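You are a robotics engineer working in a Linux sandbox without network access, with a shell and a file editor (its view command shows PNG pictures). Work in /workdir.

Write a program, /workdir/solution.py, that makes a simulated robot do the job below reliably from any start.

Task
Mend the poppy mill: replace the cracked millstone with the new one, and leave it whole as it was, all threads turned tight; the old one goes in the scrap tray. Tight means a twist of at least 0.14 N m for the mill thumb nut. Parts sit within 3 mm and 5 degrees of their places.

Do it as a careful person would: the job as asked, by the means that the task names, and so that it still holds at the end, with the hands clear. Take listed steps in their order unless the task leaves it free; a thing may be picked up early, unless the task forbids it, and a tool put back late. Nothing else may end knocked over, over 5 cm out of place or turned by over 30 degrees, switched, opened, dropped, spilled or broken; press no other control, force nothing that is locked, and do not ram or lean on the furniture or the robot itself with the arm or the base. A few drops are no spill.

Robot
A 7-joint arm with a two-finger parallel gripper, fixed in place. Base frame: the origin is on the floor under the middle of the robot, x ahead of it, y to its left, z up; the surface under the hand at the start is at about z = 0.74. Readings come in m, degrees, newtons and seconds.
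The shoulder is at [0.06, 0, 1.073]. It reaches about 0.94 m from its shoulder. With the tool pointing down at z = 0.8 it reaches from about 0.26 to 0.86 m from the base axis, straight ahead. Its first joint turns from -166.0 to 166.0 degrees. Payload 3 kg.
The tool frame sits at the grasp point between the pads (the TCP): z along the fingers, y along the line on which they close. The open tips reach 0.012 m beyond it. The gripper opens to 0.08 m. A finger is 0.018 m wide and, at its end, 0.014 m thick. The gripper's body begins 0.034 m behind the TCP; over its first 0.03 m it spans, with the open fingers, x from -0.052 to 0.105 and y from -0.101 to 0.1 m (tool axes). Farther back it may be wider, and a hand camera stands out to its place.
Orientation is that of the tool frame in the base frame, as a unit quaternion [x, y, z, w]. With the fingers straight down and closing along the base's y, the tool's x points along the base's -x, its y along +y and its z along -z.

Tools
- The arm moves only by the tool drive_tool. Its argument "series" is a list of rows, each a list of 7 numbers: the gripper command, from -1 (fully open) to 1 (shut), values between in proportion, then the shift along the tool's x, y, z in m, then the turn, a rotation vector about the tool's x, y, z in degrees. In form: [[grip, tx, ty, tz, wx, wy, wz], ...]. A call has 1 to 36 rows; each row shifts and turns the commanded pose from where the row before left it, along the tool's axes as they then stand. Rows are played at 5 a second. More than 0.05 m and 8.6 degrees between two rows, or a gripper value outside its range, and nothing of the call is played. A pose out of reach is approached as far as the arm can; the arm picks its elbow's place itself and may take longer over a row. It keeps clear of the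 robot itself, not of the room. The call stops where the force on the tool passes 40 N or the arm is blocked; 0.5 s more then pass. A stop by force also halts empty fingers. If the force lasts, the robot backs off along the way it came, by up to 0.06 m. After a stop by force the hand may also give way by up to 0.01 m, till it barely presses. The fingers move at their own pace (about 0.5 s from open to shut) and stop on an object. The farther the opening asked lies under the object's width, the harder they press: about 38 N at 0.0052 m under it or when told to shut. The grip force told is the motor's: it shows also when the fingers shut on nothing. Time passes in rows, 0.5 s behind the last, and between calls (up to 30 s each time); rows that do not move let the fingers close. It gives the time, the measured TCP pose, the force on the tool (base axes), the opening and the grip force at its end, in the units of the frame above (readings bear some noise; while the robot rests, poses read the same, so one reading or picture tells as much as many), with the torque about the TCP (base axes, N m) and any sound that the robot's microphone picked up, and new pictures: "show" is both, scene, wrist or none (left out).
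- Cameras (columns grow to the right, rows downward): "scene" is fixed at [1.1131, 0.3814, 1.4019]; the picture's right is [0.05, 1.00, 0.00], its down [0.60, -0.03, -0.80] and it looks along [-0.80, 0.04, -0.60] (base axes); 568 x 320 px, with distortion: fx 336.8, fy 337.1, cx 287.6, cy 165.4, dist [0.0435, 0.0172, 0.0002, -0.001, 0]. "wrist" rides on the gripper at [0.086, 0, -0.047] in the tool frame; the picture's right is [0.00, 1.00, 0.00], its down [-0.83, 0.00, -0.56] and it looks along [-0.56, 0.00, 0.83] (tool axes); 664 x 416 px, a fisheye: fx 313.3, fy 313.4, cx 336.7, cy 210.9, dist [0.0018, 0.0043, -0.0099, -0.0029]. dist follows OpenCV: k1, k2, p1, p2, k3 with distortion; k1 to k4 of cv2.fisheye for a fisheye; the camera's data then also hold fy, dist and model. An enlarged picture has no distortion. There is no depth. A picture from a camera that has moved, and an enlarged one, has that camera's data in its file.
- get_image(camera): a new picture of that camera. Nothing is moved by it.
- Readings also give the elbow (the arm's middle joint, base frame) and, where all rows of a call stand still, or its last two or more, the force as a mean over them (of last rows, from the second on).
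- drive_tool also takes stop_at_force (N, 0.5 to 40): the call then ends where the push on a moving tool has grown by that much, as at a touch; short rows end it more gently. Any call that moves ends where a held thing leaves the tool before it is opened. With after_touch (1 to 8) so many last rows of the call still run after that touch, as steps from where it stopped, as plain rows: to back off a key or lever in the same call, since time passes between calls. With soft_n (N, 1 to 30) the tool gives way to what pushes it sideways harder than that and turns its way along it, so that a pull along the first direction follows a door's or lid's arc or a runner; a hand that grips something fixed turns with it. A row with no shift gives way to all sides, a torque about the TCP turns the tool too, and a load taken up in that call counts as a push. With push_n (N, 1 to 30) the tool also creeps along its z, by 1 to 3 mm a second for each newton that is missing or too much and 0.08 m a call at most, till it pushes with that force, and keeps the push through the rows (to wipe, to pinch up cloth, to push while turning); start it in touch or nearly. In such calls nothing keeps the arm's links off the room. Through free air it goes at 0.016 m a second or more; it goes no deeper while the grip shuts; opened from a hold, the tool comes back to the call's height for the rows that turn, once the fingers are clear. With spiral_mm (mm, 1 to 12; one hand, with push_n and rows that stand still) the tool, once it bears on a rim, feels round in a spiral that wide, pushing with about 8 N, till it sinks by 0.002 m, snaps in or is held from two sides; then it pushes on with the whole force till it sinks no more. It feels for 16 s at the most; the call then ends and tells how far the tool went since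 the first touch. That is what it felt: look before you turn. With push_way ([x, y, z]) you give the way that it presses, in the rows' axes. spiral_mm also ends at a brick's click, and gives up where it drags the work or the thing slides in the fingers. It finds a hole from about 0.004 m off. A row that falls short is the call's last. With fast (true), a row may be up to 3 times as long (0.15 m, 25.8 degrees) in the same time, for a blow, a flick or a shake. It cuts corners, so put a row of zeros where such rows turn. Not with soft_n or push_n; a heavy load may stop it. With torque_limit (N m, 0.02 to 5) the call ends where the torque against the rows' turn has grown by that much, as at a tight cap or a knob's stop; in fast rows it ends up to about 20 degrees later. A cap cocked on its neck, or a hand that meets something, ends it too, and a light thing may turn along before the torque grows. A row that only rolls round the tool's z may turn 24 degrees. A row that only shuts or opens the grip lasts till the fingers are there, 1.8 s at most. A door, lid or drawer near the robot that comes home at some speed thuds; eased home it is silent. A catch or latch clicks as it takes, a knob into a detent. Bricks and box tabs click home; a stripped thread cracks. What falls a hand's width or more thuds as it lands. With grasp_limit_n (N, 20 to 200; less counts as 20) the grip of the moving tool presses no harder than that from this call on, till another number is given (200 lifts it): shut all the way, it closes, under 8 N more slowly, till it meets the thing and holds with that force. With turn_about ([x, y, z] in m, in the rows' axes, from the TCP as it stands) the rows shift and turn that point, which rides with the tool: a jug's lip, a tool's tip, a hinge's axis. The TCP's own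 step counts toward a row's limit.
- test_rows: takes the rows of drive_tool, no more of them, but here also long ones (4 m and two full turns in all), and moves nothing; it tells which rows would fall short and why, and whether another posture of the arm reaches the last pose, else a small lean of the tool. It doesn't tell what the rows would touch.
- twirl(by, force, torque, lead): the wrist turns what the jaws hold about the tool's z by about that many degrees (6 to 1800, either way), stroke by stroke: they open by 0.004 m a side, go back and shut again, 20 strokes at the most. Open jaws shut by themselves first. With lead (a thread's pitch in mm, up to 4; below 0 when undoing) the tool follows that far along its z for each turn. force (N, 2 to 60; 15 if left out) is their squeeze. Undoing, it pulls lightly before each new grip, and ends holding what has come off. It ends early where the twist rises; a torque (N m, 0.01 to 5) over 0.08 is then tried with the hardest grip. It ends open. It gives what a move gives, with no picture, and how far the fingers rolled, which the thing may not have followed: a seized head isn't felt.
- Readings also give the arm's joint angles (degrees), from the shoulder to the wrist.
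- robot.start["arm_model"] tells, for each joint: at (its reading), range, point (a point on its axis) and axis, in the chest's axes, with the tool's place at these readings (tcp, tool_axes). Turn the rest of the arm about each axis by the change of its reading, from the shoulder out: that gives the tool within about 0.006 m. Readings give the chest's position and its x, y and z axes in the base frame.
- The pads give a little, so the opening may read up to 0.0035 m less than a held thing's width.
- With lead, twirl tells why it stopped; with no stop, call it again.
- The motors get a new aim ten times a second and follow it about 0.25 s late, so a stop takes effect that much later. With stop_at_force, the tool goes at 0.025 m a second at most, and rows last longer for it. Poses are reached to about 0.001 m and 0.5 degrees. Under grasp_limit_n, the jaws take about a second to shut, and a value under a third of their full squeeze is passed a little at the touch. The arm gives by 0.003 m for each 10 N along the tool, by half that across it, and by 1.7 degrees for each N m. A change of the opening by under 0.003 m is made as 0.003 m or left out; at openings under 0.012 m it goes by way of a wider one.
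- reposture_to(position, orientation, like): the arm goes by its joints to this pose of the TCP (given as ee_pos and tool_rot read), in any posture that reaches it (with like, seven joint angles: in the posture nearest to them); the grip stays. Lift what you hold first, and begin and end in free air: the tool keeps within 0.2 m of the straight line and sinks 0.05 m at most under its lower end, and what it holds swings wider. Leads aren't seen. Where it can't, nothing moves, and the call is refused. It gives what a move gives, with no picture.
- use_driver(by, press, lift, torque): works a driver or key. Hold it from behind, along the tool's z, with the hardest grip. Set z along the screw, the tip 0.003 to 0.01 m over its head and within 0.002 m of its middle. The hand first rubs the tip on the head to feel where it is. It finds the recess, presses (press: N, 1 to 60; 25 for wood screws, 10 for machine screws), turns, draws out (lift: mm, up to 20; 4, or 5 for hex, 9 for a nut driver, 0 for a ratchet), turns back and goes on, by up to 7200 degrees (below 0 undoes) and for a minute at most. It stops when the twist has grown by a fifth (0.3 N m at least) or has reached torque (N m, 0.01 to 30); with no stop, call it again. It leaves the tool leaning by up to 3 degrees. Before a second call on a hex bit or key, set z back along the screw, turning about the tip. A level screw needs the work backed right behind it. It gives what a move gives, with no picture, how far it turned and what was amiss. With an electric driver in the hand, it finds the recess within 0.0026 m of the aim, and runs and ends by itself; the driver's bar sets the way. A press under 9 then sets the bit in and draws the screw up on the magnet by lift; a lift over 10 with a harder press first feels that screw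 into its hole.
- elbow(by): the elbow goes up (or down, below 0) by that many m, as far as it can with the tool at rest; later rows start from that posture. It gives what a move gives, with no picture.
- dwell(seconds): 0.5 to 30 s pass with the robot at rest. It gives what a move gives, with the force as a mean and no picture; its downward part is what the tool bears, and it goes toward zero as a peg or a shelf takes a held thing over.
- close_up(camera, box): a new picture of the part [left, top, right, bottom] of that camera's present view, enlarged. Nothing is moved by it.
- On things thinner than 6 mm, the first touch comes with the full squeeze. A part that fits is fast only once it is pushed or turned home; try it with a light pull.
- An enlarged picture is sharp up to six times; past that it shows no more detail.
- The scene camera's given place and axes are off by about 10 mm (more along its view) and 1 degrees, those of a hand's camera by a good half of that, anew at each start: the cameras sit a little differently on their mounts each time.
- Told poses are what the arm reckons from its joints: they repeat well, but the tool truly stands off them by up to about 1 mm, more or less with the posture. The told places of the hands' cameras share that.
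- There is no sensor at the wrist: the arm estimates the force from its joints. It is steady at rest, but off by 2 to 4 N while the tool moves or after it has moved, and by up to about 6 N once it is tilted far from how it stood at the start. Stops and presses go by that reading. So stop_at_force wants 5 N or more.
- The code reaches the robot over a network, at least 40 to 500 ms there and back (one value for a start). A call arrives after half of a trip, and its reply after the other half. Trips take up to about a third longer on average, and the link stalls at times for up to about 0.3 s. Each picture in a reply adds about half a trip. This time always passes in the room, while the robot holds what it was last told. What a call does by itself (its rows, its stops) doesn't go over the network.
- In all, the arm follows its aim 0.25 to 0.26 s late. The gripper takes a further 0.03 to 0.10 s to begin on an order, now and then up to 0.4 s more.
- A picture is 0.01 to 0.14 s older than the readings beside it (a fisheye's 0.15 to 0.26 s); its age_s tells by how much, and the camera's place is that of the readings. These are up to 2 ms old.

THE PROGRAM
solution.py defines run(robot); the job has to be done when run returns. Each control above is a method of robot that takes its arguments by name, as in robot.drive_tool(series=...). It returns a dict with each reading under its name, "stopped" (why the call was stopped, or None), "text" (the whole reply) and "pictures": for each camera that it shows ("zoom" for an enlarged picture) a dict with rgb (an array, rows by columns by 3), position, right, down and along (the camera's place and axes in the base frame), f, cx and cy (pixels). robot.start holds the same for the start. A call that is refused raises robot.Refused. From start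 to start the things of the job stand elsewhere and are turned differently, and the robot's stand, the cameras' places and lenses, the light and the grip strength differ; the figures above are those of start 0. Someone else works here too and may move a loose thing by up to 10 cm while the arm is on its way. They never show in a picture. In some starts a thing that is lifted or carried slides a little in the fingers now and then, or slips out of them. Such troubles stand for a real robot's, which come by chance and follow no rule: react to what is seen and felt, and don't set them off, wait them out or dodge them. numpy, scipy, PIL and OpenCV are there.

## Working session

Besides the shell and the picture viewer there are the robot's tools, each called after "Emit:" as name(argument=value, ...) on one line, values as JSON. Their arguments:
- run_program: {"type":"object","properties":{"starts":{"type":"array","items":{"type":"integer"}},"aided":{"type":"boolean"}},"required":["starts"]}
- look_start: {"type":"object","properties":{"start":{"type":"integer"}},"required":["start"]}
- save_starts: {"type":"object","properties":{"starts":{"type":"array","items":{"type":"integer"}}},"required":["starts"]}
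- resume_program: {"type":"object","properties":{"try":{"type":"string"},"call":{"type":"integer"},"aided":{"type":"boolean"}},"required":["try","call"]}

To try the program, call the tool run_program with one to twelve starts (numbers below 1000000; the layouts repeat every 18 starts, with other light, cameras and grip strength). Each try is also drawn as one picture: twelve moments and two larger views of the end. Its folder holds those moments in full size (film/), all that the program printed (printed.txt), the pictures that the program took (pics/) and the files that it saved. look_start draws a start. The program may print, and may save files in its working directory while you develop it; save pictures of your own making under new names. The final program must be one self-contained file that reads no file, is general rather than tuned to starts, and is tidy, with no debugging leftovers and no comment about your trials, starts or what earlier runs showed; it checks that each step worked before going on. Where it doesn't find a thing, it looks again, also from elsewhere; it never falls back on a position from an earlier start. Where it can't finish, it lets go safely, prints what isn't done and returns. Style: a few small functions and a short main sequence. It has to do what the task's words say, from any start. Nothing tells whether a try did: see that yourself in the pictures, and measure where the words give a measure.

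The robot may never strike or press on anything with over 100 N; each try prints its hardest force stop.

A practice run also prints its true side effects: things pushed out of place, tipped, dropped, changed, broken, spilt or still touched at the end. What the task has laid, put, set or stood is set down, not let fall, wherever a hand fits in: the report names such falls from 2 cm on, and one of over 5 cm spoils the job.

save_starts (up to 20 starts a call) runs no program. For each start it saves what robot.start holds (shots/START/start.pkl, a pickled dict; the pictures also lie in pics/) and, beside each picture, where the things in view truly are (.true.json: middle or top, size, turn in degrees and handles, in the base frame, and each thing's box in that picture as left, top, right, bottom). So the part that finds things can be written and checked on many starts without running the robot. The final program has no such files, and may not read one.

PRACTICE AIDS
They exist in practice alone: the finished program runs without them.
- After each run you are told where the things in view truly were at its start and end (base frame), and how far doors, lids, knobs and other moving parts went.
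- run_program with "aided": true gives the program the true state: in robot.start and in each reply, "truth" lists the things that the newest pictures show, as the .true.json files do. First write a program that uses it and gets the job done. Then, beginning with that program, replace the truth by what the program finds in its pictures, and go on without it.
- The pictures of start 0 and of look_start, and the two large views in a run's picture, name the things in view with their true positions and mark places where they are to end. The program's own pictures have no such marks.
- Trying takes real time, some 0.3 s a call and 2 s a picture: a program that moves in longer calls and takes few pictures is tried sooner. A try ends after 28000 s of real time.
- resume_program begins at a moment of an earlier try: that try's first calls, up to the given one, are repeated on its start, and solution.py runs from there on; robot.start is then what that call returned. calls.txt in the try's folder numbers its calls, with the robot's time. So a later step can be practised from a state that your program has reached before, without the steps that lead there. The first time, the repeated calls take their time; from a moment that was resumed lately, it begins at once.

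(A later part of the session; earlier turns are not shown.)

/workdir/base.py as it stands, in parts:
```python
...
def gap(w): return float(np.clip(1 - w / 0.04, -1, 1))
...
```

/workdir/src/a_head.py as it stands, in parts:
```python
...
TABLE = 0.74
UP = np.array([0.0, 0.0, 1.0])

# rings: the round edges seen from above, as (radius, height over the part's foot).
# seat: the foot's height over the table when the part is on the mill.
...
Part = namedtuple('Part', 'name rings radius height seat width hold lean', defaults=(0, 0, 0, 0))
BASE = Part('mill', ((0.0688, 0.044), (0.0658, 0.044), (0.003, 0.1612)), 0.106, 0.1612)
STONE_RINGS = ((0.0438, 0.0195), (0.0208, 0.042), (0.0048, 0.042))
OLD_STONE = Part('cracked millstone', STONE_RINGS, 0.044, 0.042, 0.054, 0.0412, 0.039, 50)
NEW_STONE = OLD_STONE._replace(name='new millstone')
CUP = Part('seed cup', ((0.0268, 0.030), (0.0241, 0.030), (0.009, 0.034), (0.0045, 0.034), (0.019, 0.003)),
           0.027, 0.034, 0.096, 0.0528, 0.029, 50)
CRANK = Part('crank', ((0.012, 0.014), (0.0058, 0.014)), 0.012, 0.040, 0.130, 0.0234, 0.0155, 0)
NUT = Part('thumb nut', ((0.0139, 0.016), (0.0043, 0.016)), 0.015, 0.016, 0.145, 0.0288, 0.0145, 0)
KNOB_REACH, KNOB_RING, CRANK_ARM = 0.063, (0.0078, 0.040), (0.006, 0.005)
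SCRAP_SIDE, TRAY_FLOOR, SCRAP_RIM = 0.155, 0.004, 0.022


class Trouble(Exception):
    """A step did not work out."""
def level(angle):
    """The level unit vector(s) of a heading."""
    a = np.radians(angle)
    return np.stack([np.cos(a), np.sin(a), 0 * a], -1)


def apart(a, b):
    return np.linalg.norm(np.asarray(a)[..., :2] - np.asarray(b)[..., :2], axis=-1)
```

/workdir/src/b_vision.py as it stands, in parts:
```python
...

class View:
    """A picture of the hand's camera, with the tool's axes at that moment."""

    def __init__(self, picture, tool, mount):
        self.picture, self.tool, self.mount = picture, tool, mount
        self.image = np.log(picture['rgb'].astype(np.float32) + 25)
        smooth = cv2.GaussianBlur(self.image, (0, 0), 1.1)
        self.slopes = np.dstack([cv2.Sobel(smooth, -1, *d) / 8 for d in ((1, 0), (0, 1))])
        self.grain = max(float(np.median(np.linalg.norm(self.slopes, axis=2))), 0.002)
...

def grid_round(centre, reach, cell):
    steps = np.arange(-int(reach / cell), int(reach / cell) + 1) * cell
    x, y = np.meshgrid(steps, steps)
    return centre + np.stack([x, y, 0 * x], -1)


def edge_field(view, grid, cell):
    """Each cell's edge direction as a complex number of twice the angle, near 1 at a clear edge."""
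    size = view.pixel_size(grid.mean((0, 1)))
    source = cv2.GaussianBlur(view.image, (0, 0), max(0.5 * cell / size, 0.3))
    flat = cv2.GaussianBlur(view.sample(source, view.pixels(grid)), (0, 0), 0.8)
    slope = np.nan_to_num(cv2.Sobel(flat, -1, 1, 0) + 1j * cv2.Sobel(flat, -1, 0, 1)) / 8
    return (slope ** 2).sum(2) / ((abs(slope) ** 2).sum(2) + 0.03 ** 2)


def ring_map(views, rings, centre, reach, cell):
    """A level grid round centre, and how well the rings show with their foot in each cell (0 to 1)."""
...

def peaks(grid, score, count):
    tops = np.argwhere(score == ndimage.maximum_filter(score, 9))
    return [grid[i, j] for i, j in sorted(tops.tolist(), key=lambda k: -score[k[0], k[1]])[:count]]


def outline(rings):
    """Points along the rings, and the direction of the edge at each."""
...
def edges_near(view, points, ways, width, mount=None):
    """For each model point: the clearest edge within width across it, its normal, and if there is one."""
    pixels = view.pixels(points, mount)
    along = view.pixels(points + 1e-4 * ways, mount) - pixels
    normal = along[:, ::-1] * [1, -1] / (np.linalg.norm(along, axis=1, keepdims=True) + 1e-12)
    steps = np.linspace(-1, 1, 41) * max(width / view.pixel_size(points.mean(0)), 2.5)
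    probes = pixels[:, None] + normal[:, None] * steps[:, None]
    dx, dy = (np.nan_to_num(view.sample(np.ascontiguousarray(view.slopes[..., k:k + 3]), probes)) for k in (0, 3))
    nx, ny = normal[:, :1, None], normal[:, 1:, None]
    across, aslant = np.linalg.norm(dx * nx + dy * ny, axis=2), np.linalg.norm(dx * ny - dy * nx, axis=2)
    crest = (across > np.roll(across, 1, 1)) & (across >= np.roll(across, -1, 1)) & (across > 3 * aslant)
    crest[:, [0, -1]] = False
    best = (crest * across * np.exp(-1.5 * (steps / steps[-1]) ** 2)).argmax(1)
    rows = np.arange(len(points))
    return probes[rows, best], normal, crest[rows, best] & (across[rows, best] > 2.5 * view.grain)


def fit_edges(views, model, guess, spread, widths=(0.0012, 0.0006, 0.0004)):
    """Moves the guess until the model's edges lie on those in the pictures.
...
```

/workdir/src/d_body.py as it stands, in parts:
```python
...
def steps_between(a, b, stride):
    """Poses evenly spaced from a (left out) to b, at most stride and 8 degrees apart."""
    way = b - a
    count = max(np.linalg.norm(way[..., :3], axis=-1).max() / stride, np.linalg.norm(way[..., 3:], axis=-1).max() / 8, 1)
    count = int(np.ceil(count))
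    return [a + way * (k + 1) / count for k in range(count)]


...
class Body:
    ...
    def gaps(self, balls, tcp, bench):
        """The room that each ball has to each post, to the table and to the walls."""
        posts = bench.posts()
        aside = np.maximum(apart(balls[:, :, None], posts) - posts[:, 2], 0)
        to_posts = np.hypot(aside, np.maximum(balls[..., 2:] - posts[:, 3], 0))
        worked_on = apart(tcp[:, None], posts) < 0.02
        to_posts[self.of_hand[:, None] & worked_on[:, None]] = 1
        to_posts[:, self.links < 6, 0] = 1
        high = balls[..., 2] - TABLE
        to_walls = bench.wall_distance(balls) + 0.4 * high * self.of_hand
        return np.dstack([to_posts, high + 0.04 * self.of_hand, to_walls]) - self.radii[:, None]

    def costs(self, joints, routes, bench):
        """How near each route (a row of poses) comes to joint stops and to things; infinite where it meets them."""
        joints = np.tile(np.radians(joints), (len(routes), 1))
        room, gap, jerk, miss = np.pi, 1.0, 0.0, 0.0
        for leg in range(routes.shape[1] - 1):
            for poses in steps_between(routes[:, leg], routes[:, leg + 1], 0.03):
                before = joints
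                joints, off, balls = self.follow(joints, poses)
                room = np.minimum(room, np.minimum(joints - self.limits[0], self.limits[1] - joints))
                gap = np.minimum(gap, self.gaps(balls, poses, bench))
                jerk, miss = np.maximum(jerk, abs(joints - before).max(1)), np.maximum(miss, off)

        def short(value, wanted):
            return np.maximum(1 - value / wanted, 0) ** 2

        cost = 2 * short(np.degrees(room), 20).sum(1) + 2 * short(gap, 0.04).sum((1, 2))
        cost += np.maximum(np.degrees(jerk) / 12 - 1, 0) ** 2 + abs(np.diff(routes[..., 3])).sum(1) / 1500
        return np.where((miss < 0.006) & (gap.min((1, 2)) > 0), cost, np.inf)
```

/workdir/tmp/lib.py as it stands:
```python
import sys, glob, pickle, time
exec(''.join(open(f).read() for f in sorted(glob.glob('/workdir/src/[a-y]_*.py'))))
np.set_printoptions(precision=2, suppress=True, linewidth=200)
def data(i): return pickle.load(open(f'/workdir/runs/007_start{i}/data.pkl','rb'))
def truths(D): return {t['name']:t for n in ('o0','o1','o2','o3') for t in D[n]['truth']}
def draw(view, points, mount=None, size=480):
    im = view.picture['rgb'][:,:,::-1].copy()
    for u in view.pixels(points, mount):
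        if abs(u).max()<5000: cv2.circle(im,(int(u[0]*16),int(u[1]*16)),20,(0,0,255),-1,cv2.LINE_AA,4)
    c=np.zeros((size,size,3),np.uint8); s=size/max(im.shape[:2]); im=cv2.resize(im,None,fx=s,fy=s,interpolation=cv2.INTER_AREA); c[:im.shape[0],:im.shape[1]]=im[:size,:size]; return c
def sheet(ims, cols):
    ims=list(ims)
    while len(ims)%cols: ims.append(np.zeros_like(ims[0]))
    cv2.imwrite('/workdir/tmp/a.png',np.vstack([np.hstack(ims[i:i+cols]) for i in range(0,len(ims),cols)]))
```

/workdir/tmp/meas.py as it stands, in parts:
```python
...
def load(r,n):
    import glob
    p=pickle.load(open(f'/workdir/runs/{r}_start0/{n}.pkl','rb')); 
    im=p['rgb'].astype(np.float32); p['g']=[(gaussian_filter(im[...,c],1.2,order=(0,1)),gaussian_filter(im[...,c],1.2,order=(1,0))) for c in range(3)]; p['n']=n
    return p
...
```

View /workdir/tmp/a.png

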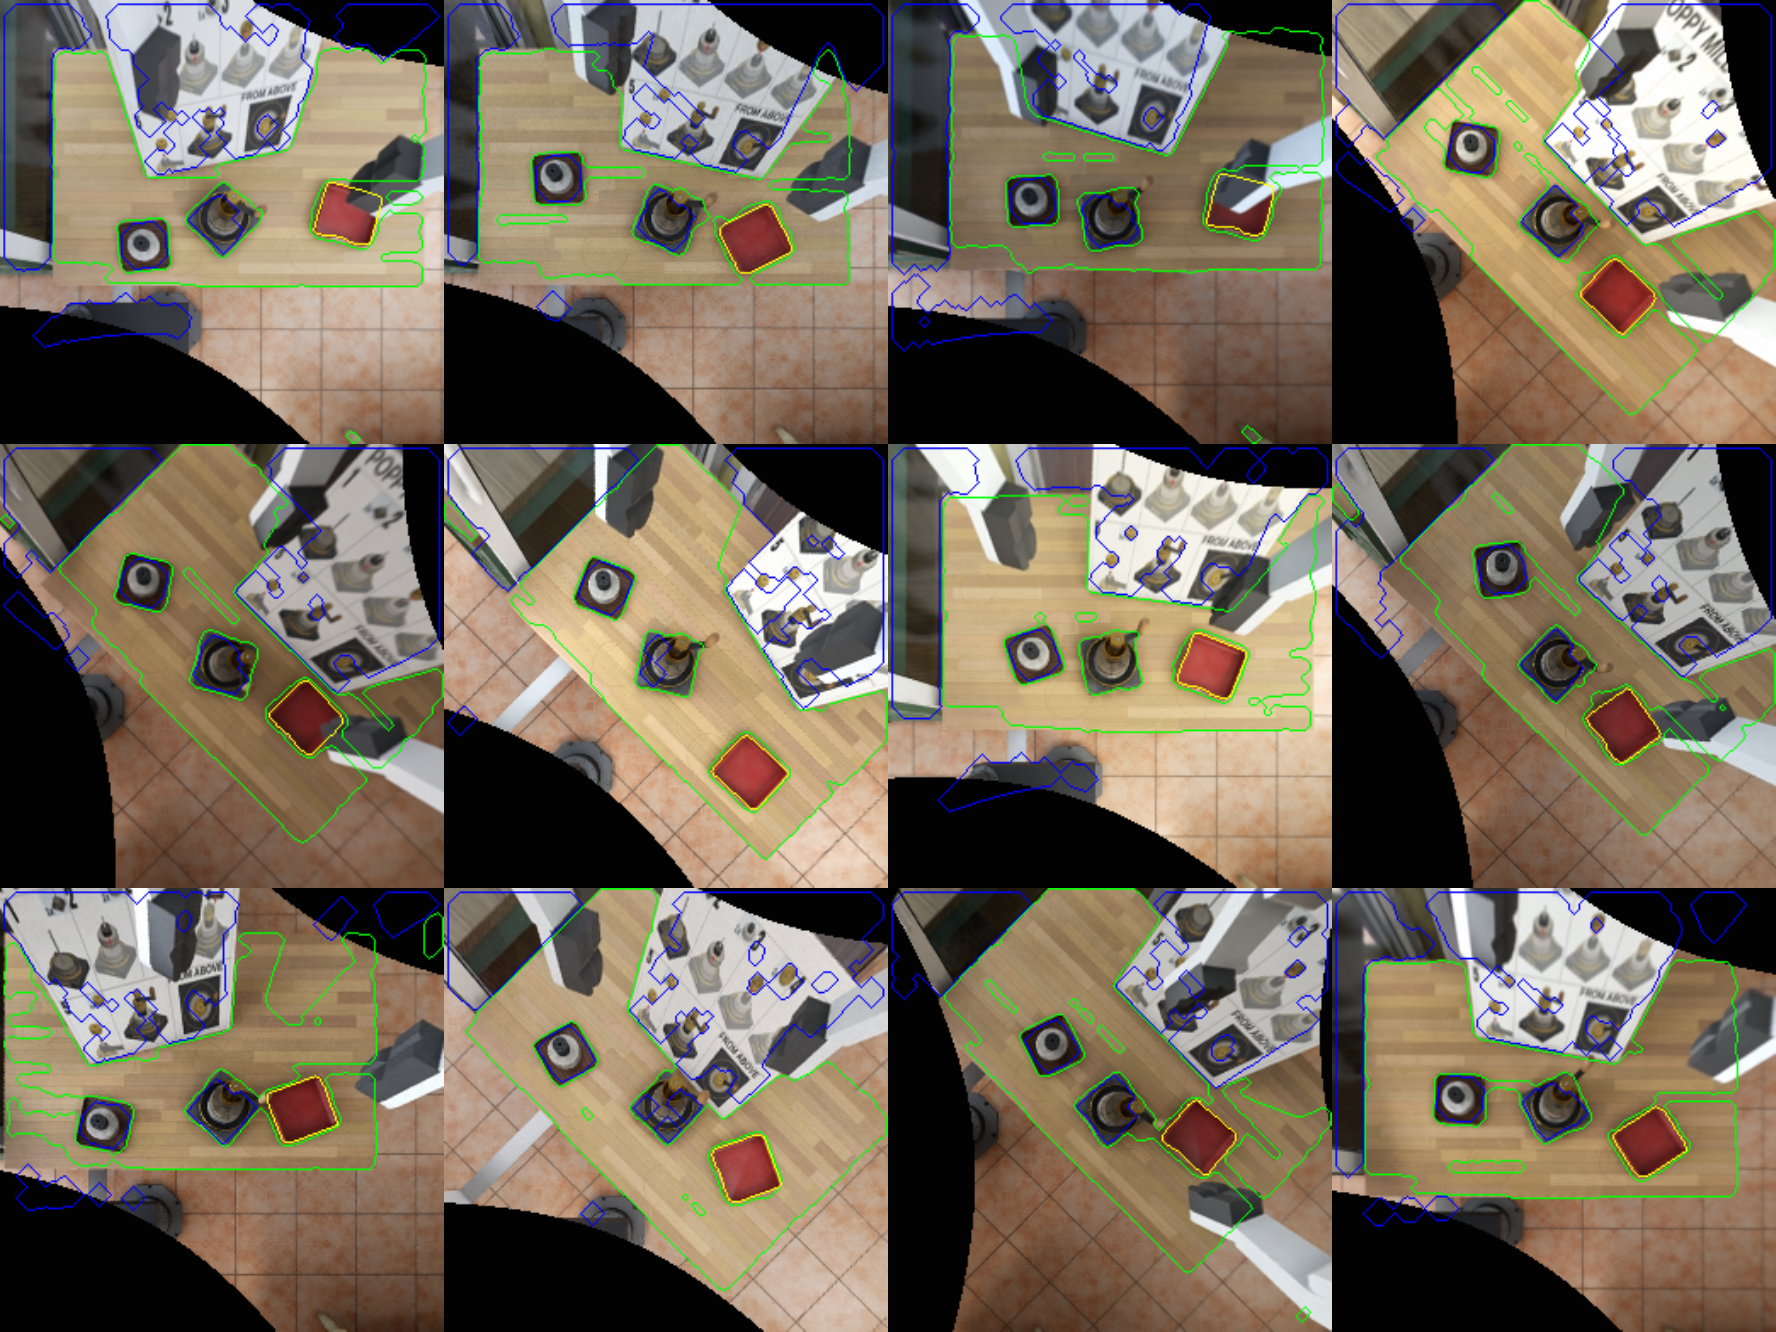

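```bash
cd /workdir/src && python - <<'EOF'
s=open('a_head.py').read()
s=s.replace("((0.0688, 0.044), (0.0658, 0.044), (0.003, 0.1612))","((0.0688, 0.0438), (0.0657, 0.044), (0.003, 0.1612))")
s=s.replace("(0.0438, 0.0195)","(0.0439, 0.0195)").replace("(0.0241, 0.030)","(0.0242, 0.030)")
s=s.replace("KNOB_REACH, KNOB_RING, CRANK_ARM = 0.063, (0.0078, 0.040), (0.006, 0.005)\nSCRAP_SIDE, TRAY_FLOOR, SCRAP_RIM = 0.155, 0.004, 0.022\n",
"KNOB_REACH = 0.063\nSCRAP_SIDE, TRAY_FLOOR = 0.155, 0.004\nPITCH_MM, TIGHT_NM = 1.25, 0.2\nCLEARLY_SEEN = 0.42\n")
s=s.replace("UP = np.array([0.0, 0.0, 1.0])\n","UP = np.array([0.0, 0.0, 1.0])\nSHOULDER = np.array([0.06, 0.0, TABLE])\n")
s+='''
def bearing(point):
    return np.degrees(np.arctan2(point[1] - SHOULDER[1], point[0] - SHOULDER[0]))


def wrapped(angle):
    return (angle + 180) % 360 - 180

'''
s=s.replace("axis=-1)\n\n\ndef bearing","axis=-1)\n\n\ndef bearing")
open('a_head.py','w').write(s)
s=open('b_vision.py').read()
a=s.index('class View:'); b=s.index('def grid_round')
s=s[:a]+'''class Camera:
    """The hand's camera at one moment. mount is its shift and turn (tool axes) from where it is said to be."""

    def __init__(self, data, tool, mount):
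        self.data, self.tool, self.mount = data, tool, mount

    def place(self, mount=None):
        mount = self.mount if mount is None else mount
        axes = np.stack([self.data[k] for k in ('right', 'down', 'along')], 1)
        return (self.data['position'] + self.tool @ mount[:3],
                Rotation.from_rotvec(self.tool @ mount[3:]).as_matrix() @ axes)

    def pixels(self, points, mount=None):
        place, axes = self.place(mount)
        ray, lens = (points - place) @ axes, self.data
        if lens.get('model') == 'fisheye':
            off = np.hypot(ray[..., 0], ray[..., 1]) + 1e-12
            angle = np.minimum(np.arctan2(off, ray[..., 2]), 1.35)
            scale = angle * np.polyval([*lens['dist'][::-1], 1], angle ** 2) / off
        else:
            scale = 1 / np.maximum(ray[..., 2], 1e-6)
        return ray[..., :2] * scale[..., None] * [lens['f'], lens.get('fy', lens['f'])] + [lens['cx'], lens['cy']]

    def pixel_size(self, point):
        return np.linalg.norm(point - self.place()[0]) / self.data['f']


class View(Camera):
    """A picture of the hand's camera, in logarithmic brightness, with its slopes."""

    def __init__(self, data, tool, mount):
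        super().__init__(data, tool, mount)
        self.image = np.log(data['rgb'].astype(np.float32) + 25)
        smooth = cv2.GaussianBlur(self.image, (0, 0), 1.1)
        self.slopes = [cv2.Sobel(smooth, -1, *order) / 8 for order in ((1, 0), (0, 1))]
        self.grain = max(float(np.median(np.linalg.norm(np.dstack(self.slopes), axis=2))), 0.002)


def sample(image, pixels):
    """The image at a grid of pixels; NaN outside it."""
    return cv2.remap(image, pixels.astype(np.float32), None, cv2.INTER_LINEAR, borderValue=(np.nan,) * 3)


'''+s[b:]
a=s.index('def edge_field'); b=s.index('def peaks')
s=s[:a]+'''def ring_map(view, rings, centre, reach, cell):
    """A level grid round centre, and how well the rings show with their foot in each cell (0 to 1)."""
    image = cv2.GaussianBlur(view.image, (0, 0), max(0.5 * cell / view.pixel_size(centre), 0.3))
    total = 0
    for radius, height in rings:
        rim = int(radius / cell) + 3
        x, y = np.meshgrid(*[np.arange(-rim, rim + 1)] * 2)
        band = np.exp(-0.5 * (np.hypot(x, y) - radius / cell) ** 2)
        grid = grid_round(centre + height * UP, (int(reach / cell) + rim + 0.5) * cell, cell)
        flat = cv2.GaussianBlur(sample(image, view.pixels(grid)), (0, 0), 0.8)
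        slope = np.nan_to_num(cv2.Sobel(flat, -1, 1, 0)) + 1j * np.nan_to_num(cv2.Sobel(flat, -1, 0, 1))
        directions = (slope ** 2).sum(2) / ((abs(slope) ** 2).sum(2) + 0.06)
        match = signal.fftconvolve(directions, band * np.exp(-2j * np.arctan2(y, x)) / band.sum(), 'valid')
        total = total + np.sqrt(radius) * match.real
    return grid_round(centre, reach, cell), total / sum(np.sqrt(radius) for radius, _ in rings)


'''+s[b:]
s=s.replace("dx, dy = (np.nan_to_num(view.sample(np.ascontiguousarray(view.slopes[..., k:k + 3]), probes)) for k in (0, 3))","dx, dy = (np.nan_to_num(sample(slope, probes)) for slope in view.slopes)")
s=s.replace('''def peaks(grid, score, count):
    tops = np.argwhere(score == ndimage.maximum_filter(score, 9))''','''def peaks(grid, score, count):
    tops = np.argwhere((score == ndimage.maximum_filter(score, 11)) & np.isfinite(score))''')
open('b_vision.py','w').write(s)
EOF
cat > c_locate.py <<'EOF'

Sighting = namedtuple('Sighting', 'foot axis share')


def rings_of(stack):
    """The rings of the mill with these parts on it, less those that another part covers."""
    rings = list(BASE.rings)
    for part in stack:
        above = [other for other in stack if other.seat > part.seat]
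        rings += [(r, part.seat + h) for r, h in part.rings
                  if all(r > other.radius + 0.002 for other in above) and (h > 0.01 or not above)]
    return rings


def locate(view, rings, centre, reach, rise=0.001, tilt=0.5):
    """Sights a thing whose foot is within reach of centre and rise of its height, and upright within tilt."""
    cell = max(1.5 * view.pixel_size(centre), max(rings)[0] / 50, reach / 50, 0.0005)
    count = int(rise / (3 * cell) + 0.5)
    maps = [ring_map(view, rings, centre + 3 * cell * k * UP, reach, cell) for k in range(-count, count + 1)]
    points, ways = outline(rings)
    middle = points.mean(0)

    def model(values):
        turn = Rotation.from_rotvec([*values[3:], 0], degrees=True)
        return turn.apply(points - middle) + middle + values[:3], turn.apply(ways), view.mount

    guess = peaks(*max(maps, key=lambda pair: pair[1].max()), 1)[0]
    values, share = fit_edges([view], model, [*guess, 0, 0], [0.003, 0.003, min(rise, 0.003), tilt, tilt])
    axis = Rotation.from_rotvec([*values[3:], 0], degrees=True).apply(UP)
    return Sighting(values[:3] + middle - middle[2] * axis, axis, share)


def calibrate(views, rings, guess):
    """The mill's foot and the camera's mount, from views of the mill from several sides."""
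    seen = [locate(view, rings, guess, 0.03, 0.02, 1).foot for view in views]
    terms = np.vstack([np.hstack([np.eye(3), -view.tool]) for view in views] + [[[0, 0, 1, 0, 0, 0]]])
    start = np.linalg.lstsq(terms, np.append(np.concatenate(seen), TABLE), rcond=None)[0]
    points, ways = outline(rings)
    values, share = fit_edges(views, lambda v: (points + v[:3], ways, v[3:]), [*start, 0, 0, 0],
                              [0.005] * 6 + [0.02] * 3, (0.003, 0.002, 0.0012, 0.0006, 0.0004))
    if share < 0.5:
        raise Trouble('the views of the mill do not agree')
    return values[:3], values[3:]


def crank_heading(views, foot, headings):
    """The way that the crank's dark arm points from its hub: the best of these headings, refined."""
    reach = np.linspace(0.017, 0.05, 25)
    lines = foot + level(headings)[:, None] * reach[:, None] + 0.004 * UP
    shade = np.concatenate([sample(view.image, view.pixels(lines))[..., 0] for view in views], 1)
    guess = headings[np.nan_to_num(shade, nan=np.nanmedian(shade)).mean(1).argmin()]
    knob, round_knob = outline([(0.0078, CRANK.height)])
    points = np.vstack([[(x, y, 0.005) for x in reach for y in (-0.006, 0.006)], knob + [KNOB_REACH, 0, 0]])
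    ways = np.vstack([np.tile([1, 0, 0], (2 * len(reach), 1)), round_knob])

    def model(values):
        turn = Rotation.from_euler('ZY', values, degrees=True)
        return foot + turn.apply(points), turn.apply(ways), views[0].mount

    droop = 3 if foot[2] > TABLE + 0.1 else 0
    values, share = fit_edges(views, model, [guess, droop], [5, 2], (0.004, 0.002, 0.001, 0.0005))
    if share < 0.25:
        raise Trouble('the arm of the crank is not seen')
    return values[0]


def colours(view, grid, wood):
    """Where on a level grid the picture shows anything at all, wood, the scrap tray's red, or grey and black."""
    tint = cv2.GaussianBlur(sample(view.image, view.pixels(grid)), (0, 0), 1.0) - wood
    red, yellow, light = tint[..., 0] - tint[..., 1], tint[..., 1] - tint[..., 2], tint[..., 1]
    wooden = (abs(red - yellow) < 0.075) & (abs(red + yellow) < 0.12) & (abs(light) < 0.5)
    return np.isfinite(light), wooden, red > 0.33, ((red + yellow < -0.15) | (light < -0.6)) & (red <= 0.33)


def find_scrap_tray(views, wood, near, reach):
    """The middle of the red tray's floor, or None; what hides a part of the tray counts neither way."""
    cell, rim = 0.004, 34
    grid = grid_round(np.array([*near[:2], TABLE + 0.018]), (int(reach / cell) + rim + 0.5) * cell, cell)
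    _, wooden, red, _ = np.any([colours(view, grid, wood) for view in views], 0)
    x, y = np.meshgrid(*[np.arange(-rim, rim + 1) * cell] * 2)
    best, middle = 0.0, None
    for c, s, _ in level(np.arange(0, 90, 6.0)):
        out = np.maximum(abs(c * x + s * y), abs(c * y - s * x)) - SCRAP_SIDE / 2
        match = signal.fftconvolve(red - 0.3 * wooden, (out < 0) - 1.0 * ((out >= 0) & (out < 0.02)), 'valid')
        if match.max() > best:
            best, middle = match.max(), peaks(grid[rim:-rim, rim:-rim], match, 1)[0]
    if middle is None or red[apart(grid, middle) < 0.11].sum() < 0.15 * (SCRAP_SIDE / cell) ** 2:
        return None
    return np.array([*middle[:2], TABLE + TRAY_FLOOR])

EOF
cat > e_bench.py <<'EOF'

class Bench:
    """What is known of the table and of the things on it."""

    CELL = 0.005

    def __init__(self, mill, views):
        self.mill, self.stack, self.lying = mill, [OLD_STONE, CUP, CRANK, NUT], {}
        self.scrap = self.knob = None
        self.grid = grid_round(mill, 0.7, self.CELL)
        round_mill = abs(apart(self.grid, mill) - 0.13) < 0.02
        woods = [np.nanmedian(sample(view.image, view.pixels(self.grid))[round_mill], 0) for view in views]
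        self.wood = np.median(woods, 0)
        seen, wooden, red, grey = np.sum([colours(view, self.grid, wood) for view, wood in zip(views, woods)], 0)
        covered = ndimage.binary_closing((red + grey == seen) & (seen > 0), iterations=4)
        free = self.table_top(wooden >= np.maximum(seen - 1, 1)) & ~covered & (seen > 0)
        self.room = ndimage.distance_transform_edt(free) * self.CELL
        walls = covered & (red == 0) & (apart(self.grid, SHOULDER) > 0.4) & (apart(self.grid, mill) > 0.115)
        walls = ndimage.binary_opening(walls, iterations=7)
        patches, count = ndimage.label(walls)
        large = np.bincount(patches.ravel(), minlength=count + 1) * self.CELL ** 2 > 0.03
        self.to_walls = ndimage.distance_transform_edt(~(walls & large[patches])) * self.CELL

    @staticmethod
    def table_top(wooden):
        """The convex hull of the largest stretch of wood."""
        wooden = ndimage.binary_opening(ndimage.median_filter(wooden, 5), iterations=3)
        patches = ndimage.label(ndimage.binary_closing(wooden, iterations=3))[0]
        largest = patches == np.bincount(patches.ravel())[1:].argmax() + 1
        hull = cv2.convexHull(np.argwhere(largest)[:, ::-1].astype(np.int32))
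        return cv2.fillConvexPoly(np.zeros(wooden.shape, np.uint8), hull, 1) > 0

    def read(self, layer, points):
        cells = np.rint((points[..., :2] - self.grid[0, 0, :2]) / self.CELL).astype(int).clip(0, len(layer) - 1)
        return layer[cells[..., 1], cells[..., 0]]

    def foot(self, part):
        return self.mill + part.seat * UP if part in self.stack else self.lying[part]

    def posts(self):
        """Upright cylinders (x, y, radius, top) round the robot's own column and round each thing."""
        things = [(SHOULDER, 0.11, 0.4), (self.mill, BASE.radius, 0.03), (self.mill, 0.069, 0.054),
                  (self.mill, 0.005, BASE.height), (self.scrap, 0.11, 0.018)]
        for part in [*self.stack, *self.lying]:
            things.append((self.foot(part), part.radius, part.height))
            if part is CRANK:
                things.append((self.foot(part) + KNOB_REACH * level(self.knob), 0.011, part.height))
        return np.array([(*foot[:2], radius, foot[2] + height) for foot, radius, height in things])

    def crowding(self, points):
        """How poor a place each point is to leave a part at: 0 amid free table, infinite off it."""
        posts = self.posts()
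        room = np.minimum(self.read(self.room, points), (apart(points[..., None, :], posts) - posts[:, 2]).min(-1))
        cost = 6 * np.maximum(1 - room / 0.1, 0) ** 2 + 3 * np.maximum(1 - self.read(self.to_walls, points) / 0.2, 0)
        return np.where(room > 0.03, cost, np.inf)

    def free_spots(self, reach):
        """Some free places near the mill, about this far from the shoulder, and a cost for each."""
        def cost(points):
            return self.crowding(points) + 2 * apart(points, self.mill) + 20 * (apart(points, SHOULDER) - reach) ** 2
        return [(spot, cost(spot)) for spot in peaks(self.grid, -cost(self.grid), 4)]

EOF
python - <<'EOF'
s=open('/workdir/src/d_body.py').read()
s=s.replace("bench.wall_distance(balls)","bench.read(bench.to_walls, balls)")
s=s.replace("(miss < 0.006) & (gap.min((1, 2)) > 0)","(miss < 0.006) & (gap[..., :-1].min((1, 2)) > 0)")
open('/workdir/src/d_body.py','w').write(s)
EOF
cd ../tmp && sed -i "s/view.picture\['rgb'\]/view.data['rgb']/" lib.py && cat > t8.py <<'EOF'
from lib import *
ims=[]; out={}
rings=rings_of([OLD_STONE,CUP,CRANK,NUT]); B={}
for i in range(12):
    D=data(i); T=truths(D); m=np.array(T['poppy mill']['centre']); m[2]=TABLE; t0=time.time()
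    vs=[View(D[f'c{k}'],D[f'c{k}']['R'],np.zeros(6)) for k in range(5)]
    foot,mount=calibrate(vs,rings,m+[0.005,-0.004,0]); out[i]=(foot,mount)
    for v in vs: v.mount=mount
    t1=time.time()
    yaw=crank_heading(vs,foot+CRANK.seat*UP,np.arange(0,360,2.0))
    os=[View(D[n],D[n]['R'],mount) for n in ('o1','o2','o3')]
    b=Bench(foot,os); b.knob=yaw; b.scrap=find_scrap_tray(os,b.wood,foot,0.6)
    g,s=ring_map(os[2],STONE_RINGS[:2],foot+0.004*UP,0.6,0.003); b.lying[NEW_STONE]=peaks(g,s,1)[0]; B[i]=dict(b.__dict__)
    print(i,(foot-m)*1000,'yaw',round(wrapped(yaw-T['mill crank']['yaw']),1),'scrap',(b.scrap-T['scrap']['top'])*1000,'stone',(b.lying[NEW_STONE]-T['new millstone']['centre'])[:2]*1000,round(t1-t0,1),round(time.time()-t1,1))
    im=(np.exp(np.nan_to_num(sample(os[2].image,os[2].pixels(b.grid)),nan=3.3))-25).clip(0,255).astype(np.uint8)[:,:,::-1].copy()
    for mask,col in ((b.room>0,(0,255,0)),(b.to_walls==0,(255,0,0))): im[mask^ndimage.binary_erosion(mask)]=col
    for part,reach in ((NUT,0.45),(CRANK,0.5),(CUP,0.6)):
        sp=b.free_spots(reach); print('   ',[round(float(c),1) for s,c in sp]); b.lying[part]=sp[0][0]; b.stack.remove(part)
        cv2.circle(im,tuple(((sp[0][0]-b.grid[0,0])[:2]/0.005).astype(int).tolist()),int(part.radius/.005)+1,(0,0,255),-1)
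    b.stack[:]=[OLD_STONE,CUP,CRANK,NUT]
    ims.append(cv2.resize(im[::-1],None,fx=1.6,fy=1.6))
sheet(ims,4); pickle.dump(out,open('mounts.pkl','wb')); pickle.dump({i:{k:v for k,v in d.items() if k not in ('stack','lying')} for i,d in B.items()},open('benches.pkl','wb'))
EOF
python t8.py 2>&1 | grep -v Warn | paste - - - -
```

```text
0 [-0.08  0.03  0.25] yaw 0.8 scrap [-2.08 -2.97  0.  ] stone [ 0.92 -0.97] 2.1 0.4	    [0.5, 1.6, 1.6, 2.1]	    [1.0, 1.3, 1.4, 1.4]	    [1.3, 1.4, 1.7, 1.7]
Traceback (most recent call last):	  File "/workdir/tmp/t8.py", line 10, in <module>	    yaw=crank_heading(vs,foot+CRANK.seat*UP,np.arange(0,360,2.0))	  File "<string>", line 246, in crank_heading
lib.Trouble: the arm of the crank is not seen			
```

View /workdir/tmp/a.png

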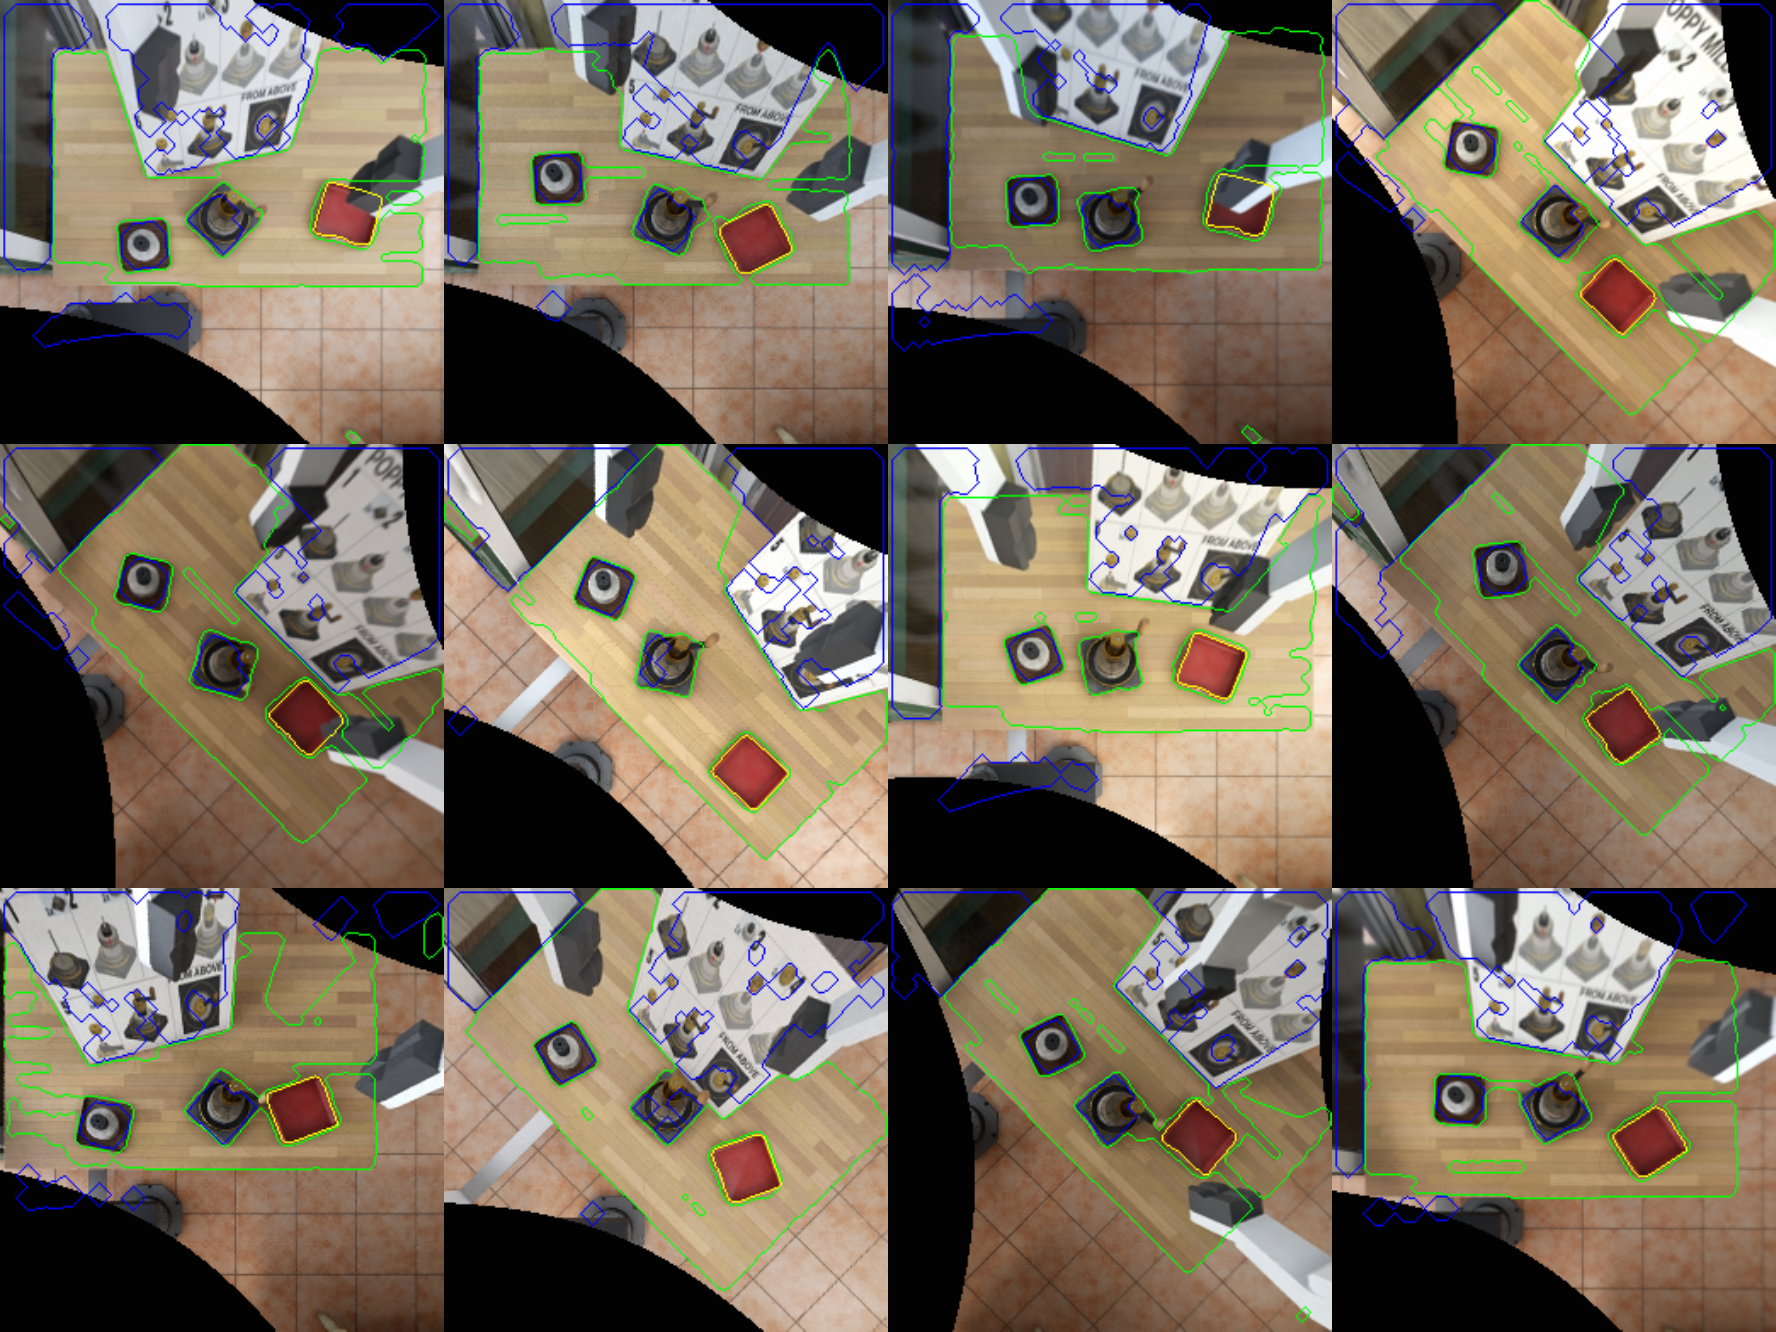

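```bash
cd /workdir/tmp && cat > t9.py <<'EOF'
from lib import *
M=pickle.load(open('mounts.pkl','rb')); ims=[]
reach=np.linspace(0.017,0.05,25); knob,rk=outline([(1e-2,0)])
def mk(v):
    # yaw droop halfwidth armh knobr knobh reach
    pts=np.vstack([[(x,y*v[2],v[3]) for x in reach for y in (-1,1)],knob*v[4]/1e-2+[v[6],0,v[5]]]); ws=np.vstack([np.tile([1,0,0],(50,1)),rk])
    t=Rotation.from_euler('ZY',v[:2],degrees=True); return t.apply(pts),t.apply(ws)
for i in range(12):
    D=data(i); T=truths(D); foot,mount=M[i]; f=foot+CRANK.seat*UP
    vs=[View(D[f'c{k}'],D[f'c{k}']['R'],mount) for k in range(5)]
    H=np.arange(0,360,2.); lines=f+level(H)[:,None]*reach[:,None]+0.004*UP
    shade=np.concatenate([sample(v.image,v.pixels(lines))[...,0] for v in vs],1); sc=np.nan_to_num(shade,nan=np.nanmedian(shade)).mean(1)
    g=H[sc.argmin()]; y=T['mill crank']['yaw']
    v,s=fit_edges(vs,lambda v:(mk(v)[0]+f,mk(v)[1],mount),[y,3,.006,.005,.0078,.04,.063],[2,0,.001,.001,.001,.002,.002],(0.002,0.001,0.0005))
    print(i,wrapped(g-y),round(v[0]-y,2),v[2:]*1000,round(s,2))
    if i<2: ims+=[draw(w,mk(v)[0]+f,size=600) for w in vs[0:5:2]]
sheet(ims,3)
EOF
python t9.py
```

```text
0 3.0 -0.38 [ 6.83  4.71  7.95 40.99 63.26] 0.62
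1 -4.0 0.25 [ 6.76  4.9   7.96 41.2  63.19] 0.62
2 -5.0 -0.06 [ 6.05  6.08  7.89 41.2  63.11] 0.72
3 -3.0 0.07 [ 7.34  3.91  7.92 41.01 63.25] 0.69
4 4.0 -0.04 [ 6.26  5.93  7.92 41.08 63.29] 0.68
5 -4.0 -0.0 [ 6.14  6.14  7.95 41.14 63.14] 0.64
6 0.0 -0.28 [ 6.13  6.12  7.97 41.   63.27] 0.73
7 -5.0 -0.21 [ 6.23  6.    7.96 40.95 63.33] 0.75
8 5.0 -0.37 [ 6.05  5.92  7.94 41.17 63.26] 0.66
9 -4.0 0.1 [ 6.3   6.03  7.94 41.18 63.08] 0.58
10 -4.0 0.34 [ 6.09  6.4   7.94 41.07 63.25] 0.69
11 -6.0 -0.19 [ 6.64  4.96  7.91 41.14 63.26] 0.48
```

View /workdir/tmp/a.png

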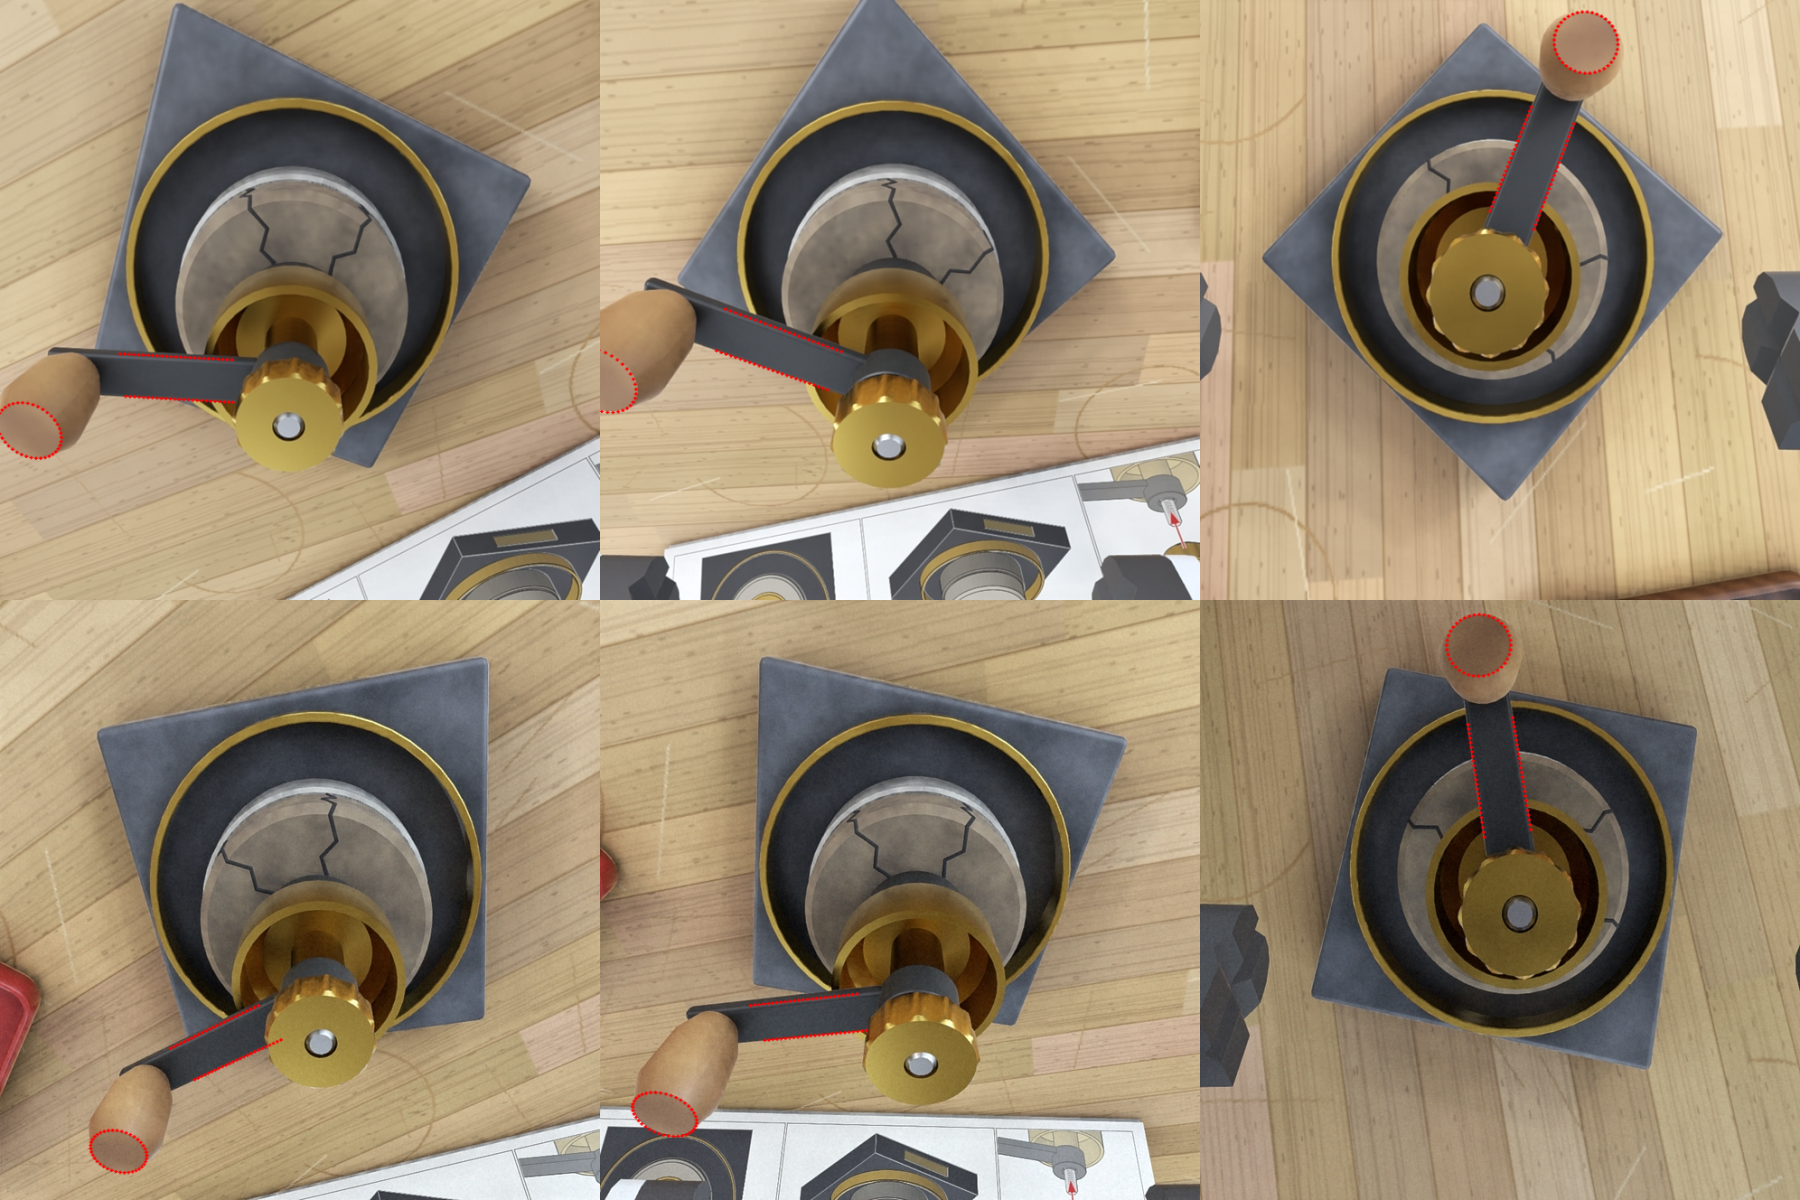

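```bash
cd /workdir/src && python - <<'EOF'
s=open('c_locate.py').read()
a=s.index('def crank_heading'); b=s.index('def colours')
s=s[:a]+'''def crank_heading(views, foot, headings):
    """The way that the crank's dark arm points from its hub: the darkest of these headings, refined."""
    arm = np.array([(x, y, 0.005) for x in np.linspace(0.017, 0.05, 25) for y in (-0.006, 0.006)])
    inside = foot + np.stack([turn.apply(arm * [1, 0.7, 1]) for turn in Rotation.from_rotvec(np.outer(headings, UP), True)])
    shade = np.hstack([sample(view.image, view.pixels(inside))[..., 0] for view in views])
    darkest = headings[np.nan_to_num(shade, nan=np.nanmedian(shade)).mean(1).argmin()]
    knob, round_knob = outline([(0.0079, CRANK.height)])
    points = np.vstack([arm, knob + [KNOB_REACH, 0, 0]])
    ways = np.vstack([np.tile([1, 0, 0], (len(arm), 1)), round_knob])

    def model(values):
        turn = Rotation.from_euler('ZY', values, degrees=True)
        return foot + turn.apply(points), turn.apply(ways), views[0].mount

    fits = [fit_edges(views, model, [darkest + off, droop], [3, 2], (0.002, 0.001, 0.0005))
            for off in (-3, 0, 3) for droop in (0, 3, 6)]
    values, share = max(fits, key=lambda fit: fit[1])
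    if share < 0.25:
        raise Trouble('the arm of the crank is not seen')
    return values[0]


'''+s[b:]
open('c_locate.py','w').write(s)
s=open('a_head.py').read()
s=s.replace("0.012, 0.040, 0.130,","0.012, 0.040, 0.1308,").replace("KNOB_REACH = 0.063","KNOB_REACH = 0.0632")
open('a_head.py','w').write(s)
EOF
cd ../tmp; python t8.py 2>&1 | grep -v Warn | paste - - - -
```

```text
0 [-0.08  0.03  0.25] yaw -0.4 scrap [-2.08 -2.97  0.  ] stone [ 0.92 -0.97] 1.9 0.7	    [0.5, 1.6, 1.6, 2.1]	    [1.0, 1.3, 1.4, 1.4]	    [1.3, 1.4, 1.7, 1.7]
1 [-0.1  -0.06 -0.41] yaw 0.3 scrap [-1.1  -2.06  0.  ] stone [ 1.9  -5.06] 2.0 0.7	    [0.4, 1.6, 3.2, 4.1]	    [0.6, 0.7, 1.2, 1.4]	    [0.8, 1.4, 1.6, 1.7]
2 [ 0.12 -0.14  0.79] yaw -0.1 scrap [-0.88 -4.14  0.  ] stone [ 2.12 -4.14] 1.9 0.7	    [0.7, 0.9, 2.8, 2.9]	    [0.7, 1.2, 2.2, 2.3]	    [1.1, 1.6, 1.7, 1.7]
3 [ 0.68 -0.5  -0.02] yaw 0.2 scrap [-8.32  4.5   0.  ] stone [ 0.68 -6.5 ] 1.9 0.7	    [0.4, 0.5, 2.4, 4.9]	    [0.5, 0.8, 1.1, 1.4]	    [1.4, 1.4, 1.4, 1.5]
4 [-0.06  0.42  0.19] yaw -0.0 scrap [-6.06  2.42  0.  ] stone [-0.06 -5.58] 2.0 0.7	    [0.4, 0.8, 2.3, 2.6]	    [0.6, 1.0, 1.0, 1.0]	    [1.0, 1.0, 1.1, 1.3]
5 [-0.25  0.41  0.05] yaw -0.0 scrap [-3.25  1.41  0.  ] stone [-1.25 -2.59] 1.9 0.7	    [0.5, 0.8, 2.6, 2.7]	    [0.6, 0.8, 1.2, 1.5]	    [0.5, 0.8, 1.2, 1.3]
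6 [ 0.15 -0.13  0.27] yaw -0.3 scrap [ 0.15 -3.13  0.  ] stone [ 5.15 -6.13] 1.9 0.7	    [0.6, 0.7, 2.0, 2.0]	    [0.7, 1.4, 1.5, 1.5]	    [0.9, 1.4, 1.8, 2.0]
7 [0.1  0.37 0.75] yaw -0.2 scrap [-0.9   1.37  0.  ] stone [-2.9  -6.63] 2.0 0.7	    [0.6, 1.5, 3.6, 4.5]	    [0.9, 1.1, 1.2, 1.3]	    [0.8, 1.1, 1.3, 1.4]
8 [-0.38  0.11  0.16] yaw -0.3 scrap [-2.38 -3.89  0.  ] stone [ 1.62 -3.89] 1.7 0.6	    [0.4, 1.6, 1.7, 2.8]	    [1.1, 1.4, 1.6, 1.6]	    [1.6, 1.8, 1.8, 1.9]
9 [ 0.3  -0.59  0.4 ] yaw 0.1 scrap [0.3  0.41 0.  ] stone [ 2.3  -3.59] 1.9 0.7	    [0.4, 0.5, 2.6, 5.3]	    [0.4, 0.7, 0.9, 1.0]	    [0.6, 0.9, 1.3, 1.3]
10 [-0.42  0.15  0.67] yaw 0.4 scrap [-7.42  3.15  0.  ] stone [-3.42 -2.85] 1.9 0.7	    [0.7, 1.0, 1.3, 1.7]	    [1.1, 1.1, 1.3, 1.8]	    [0.7, 1.4, 1.6, 1.6]
11 [ 0.49 -0.26  0.06] yaw 0.1 scrap [-2.51 -3.26  0.  ] stone [ 2.49 -5.26] 2.0 0.6	    [0.4, 0.5, 0.6, 0.6]	    [0.5, 0.7, 0.8, 1.5]	    [1.3, 1.3, 1.4, 1.5]
```

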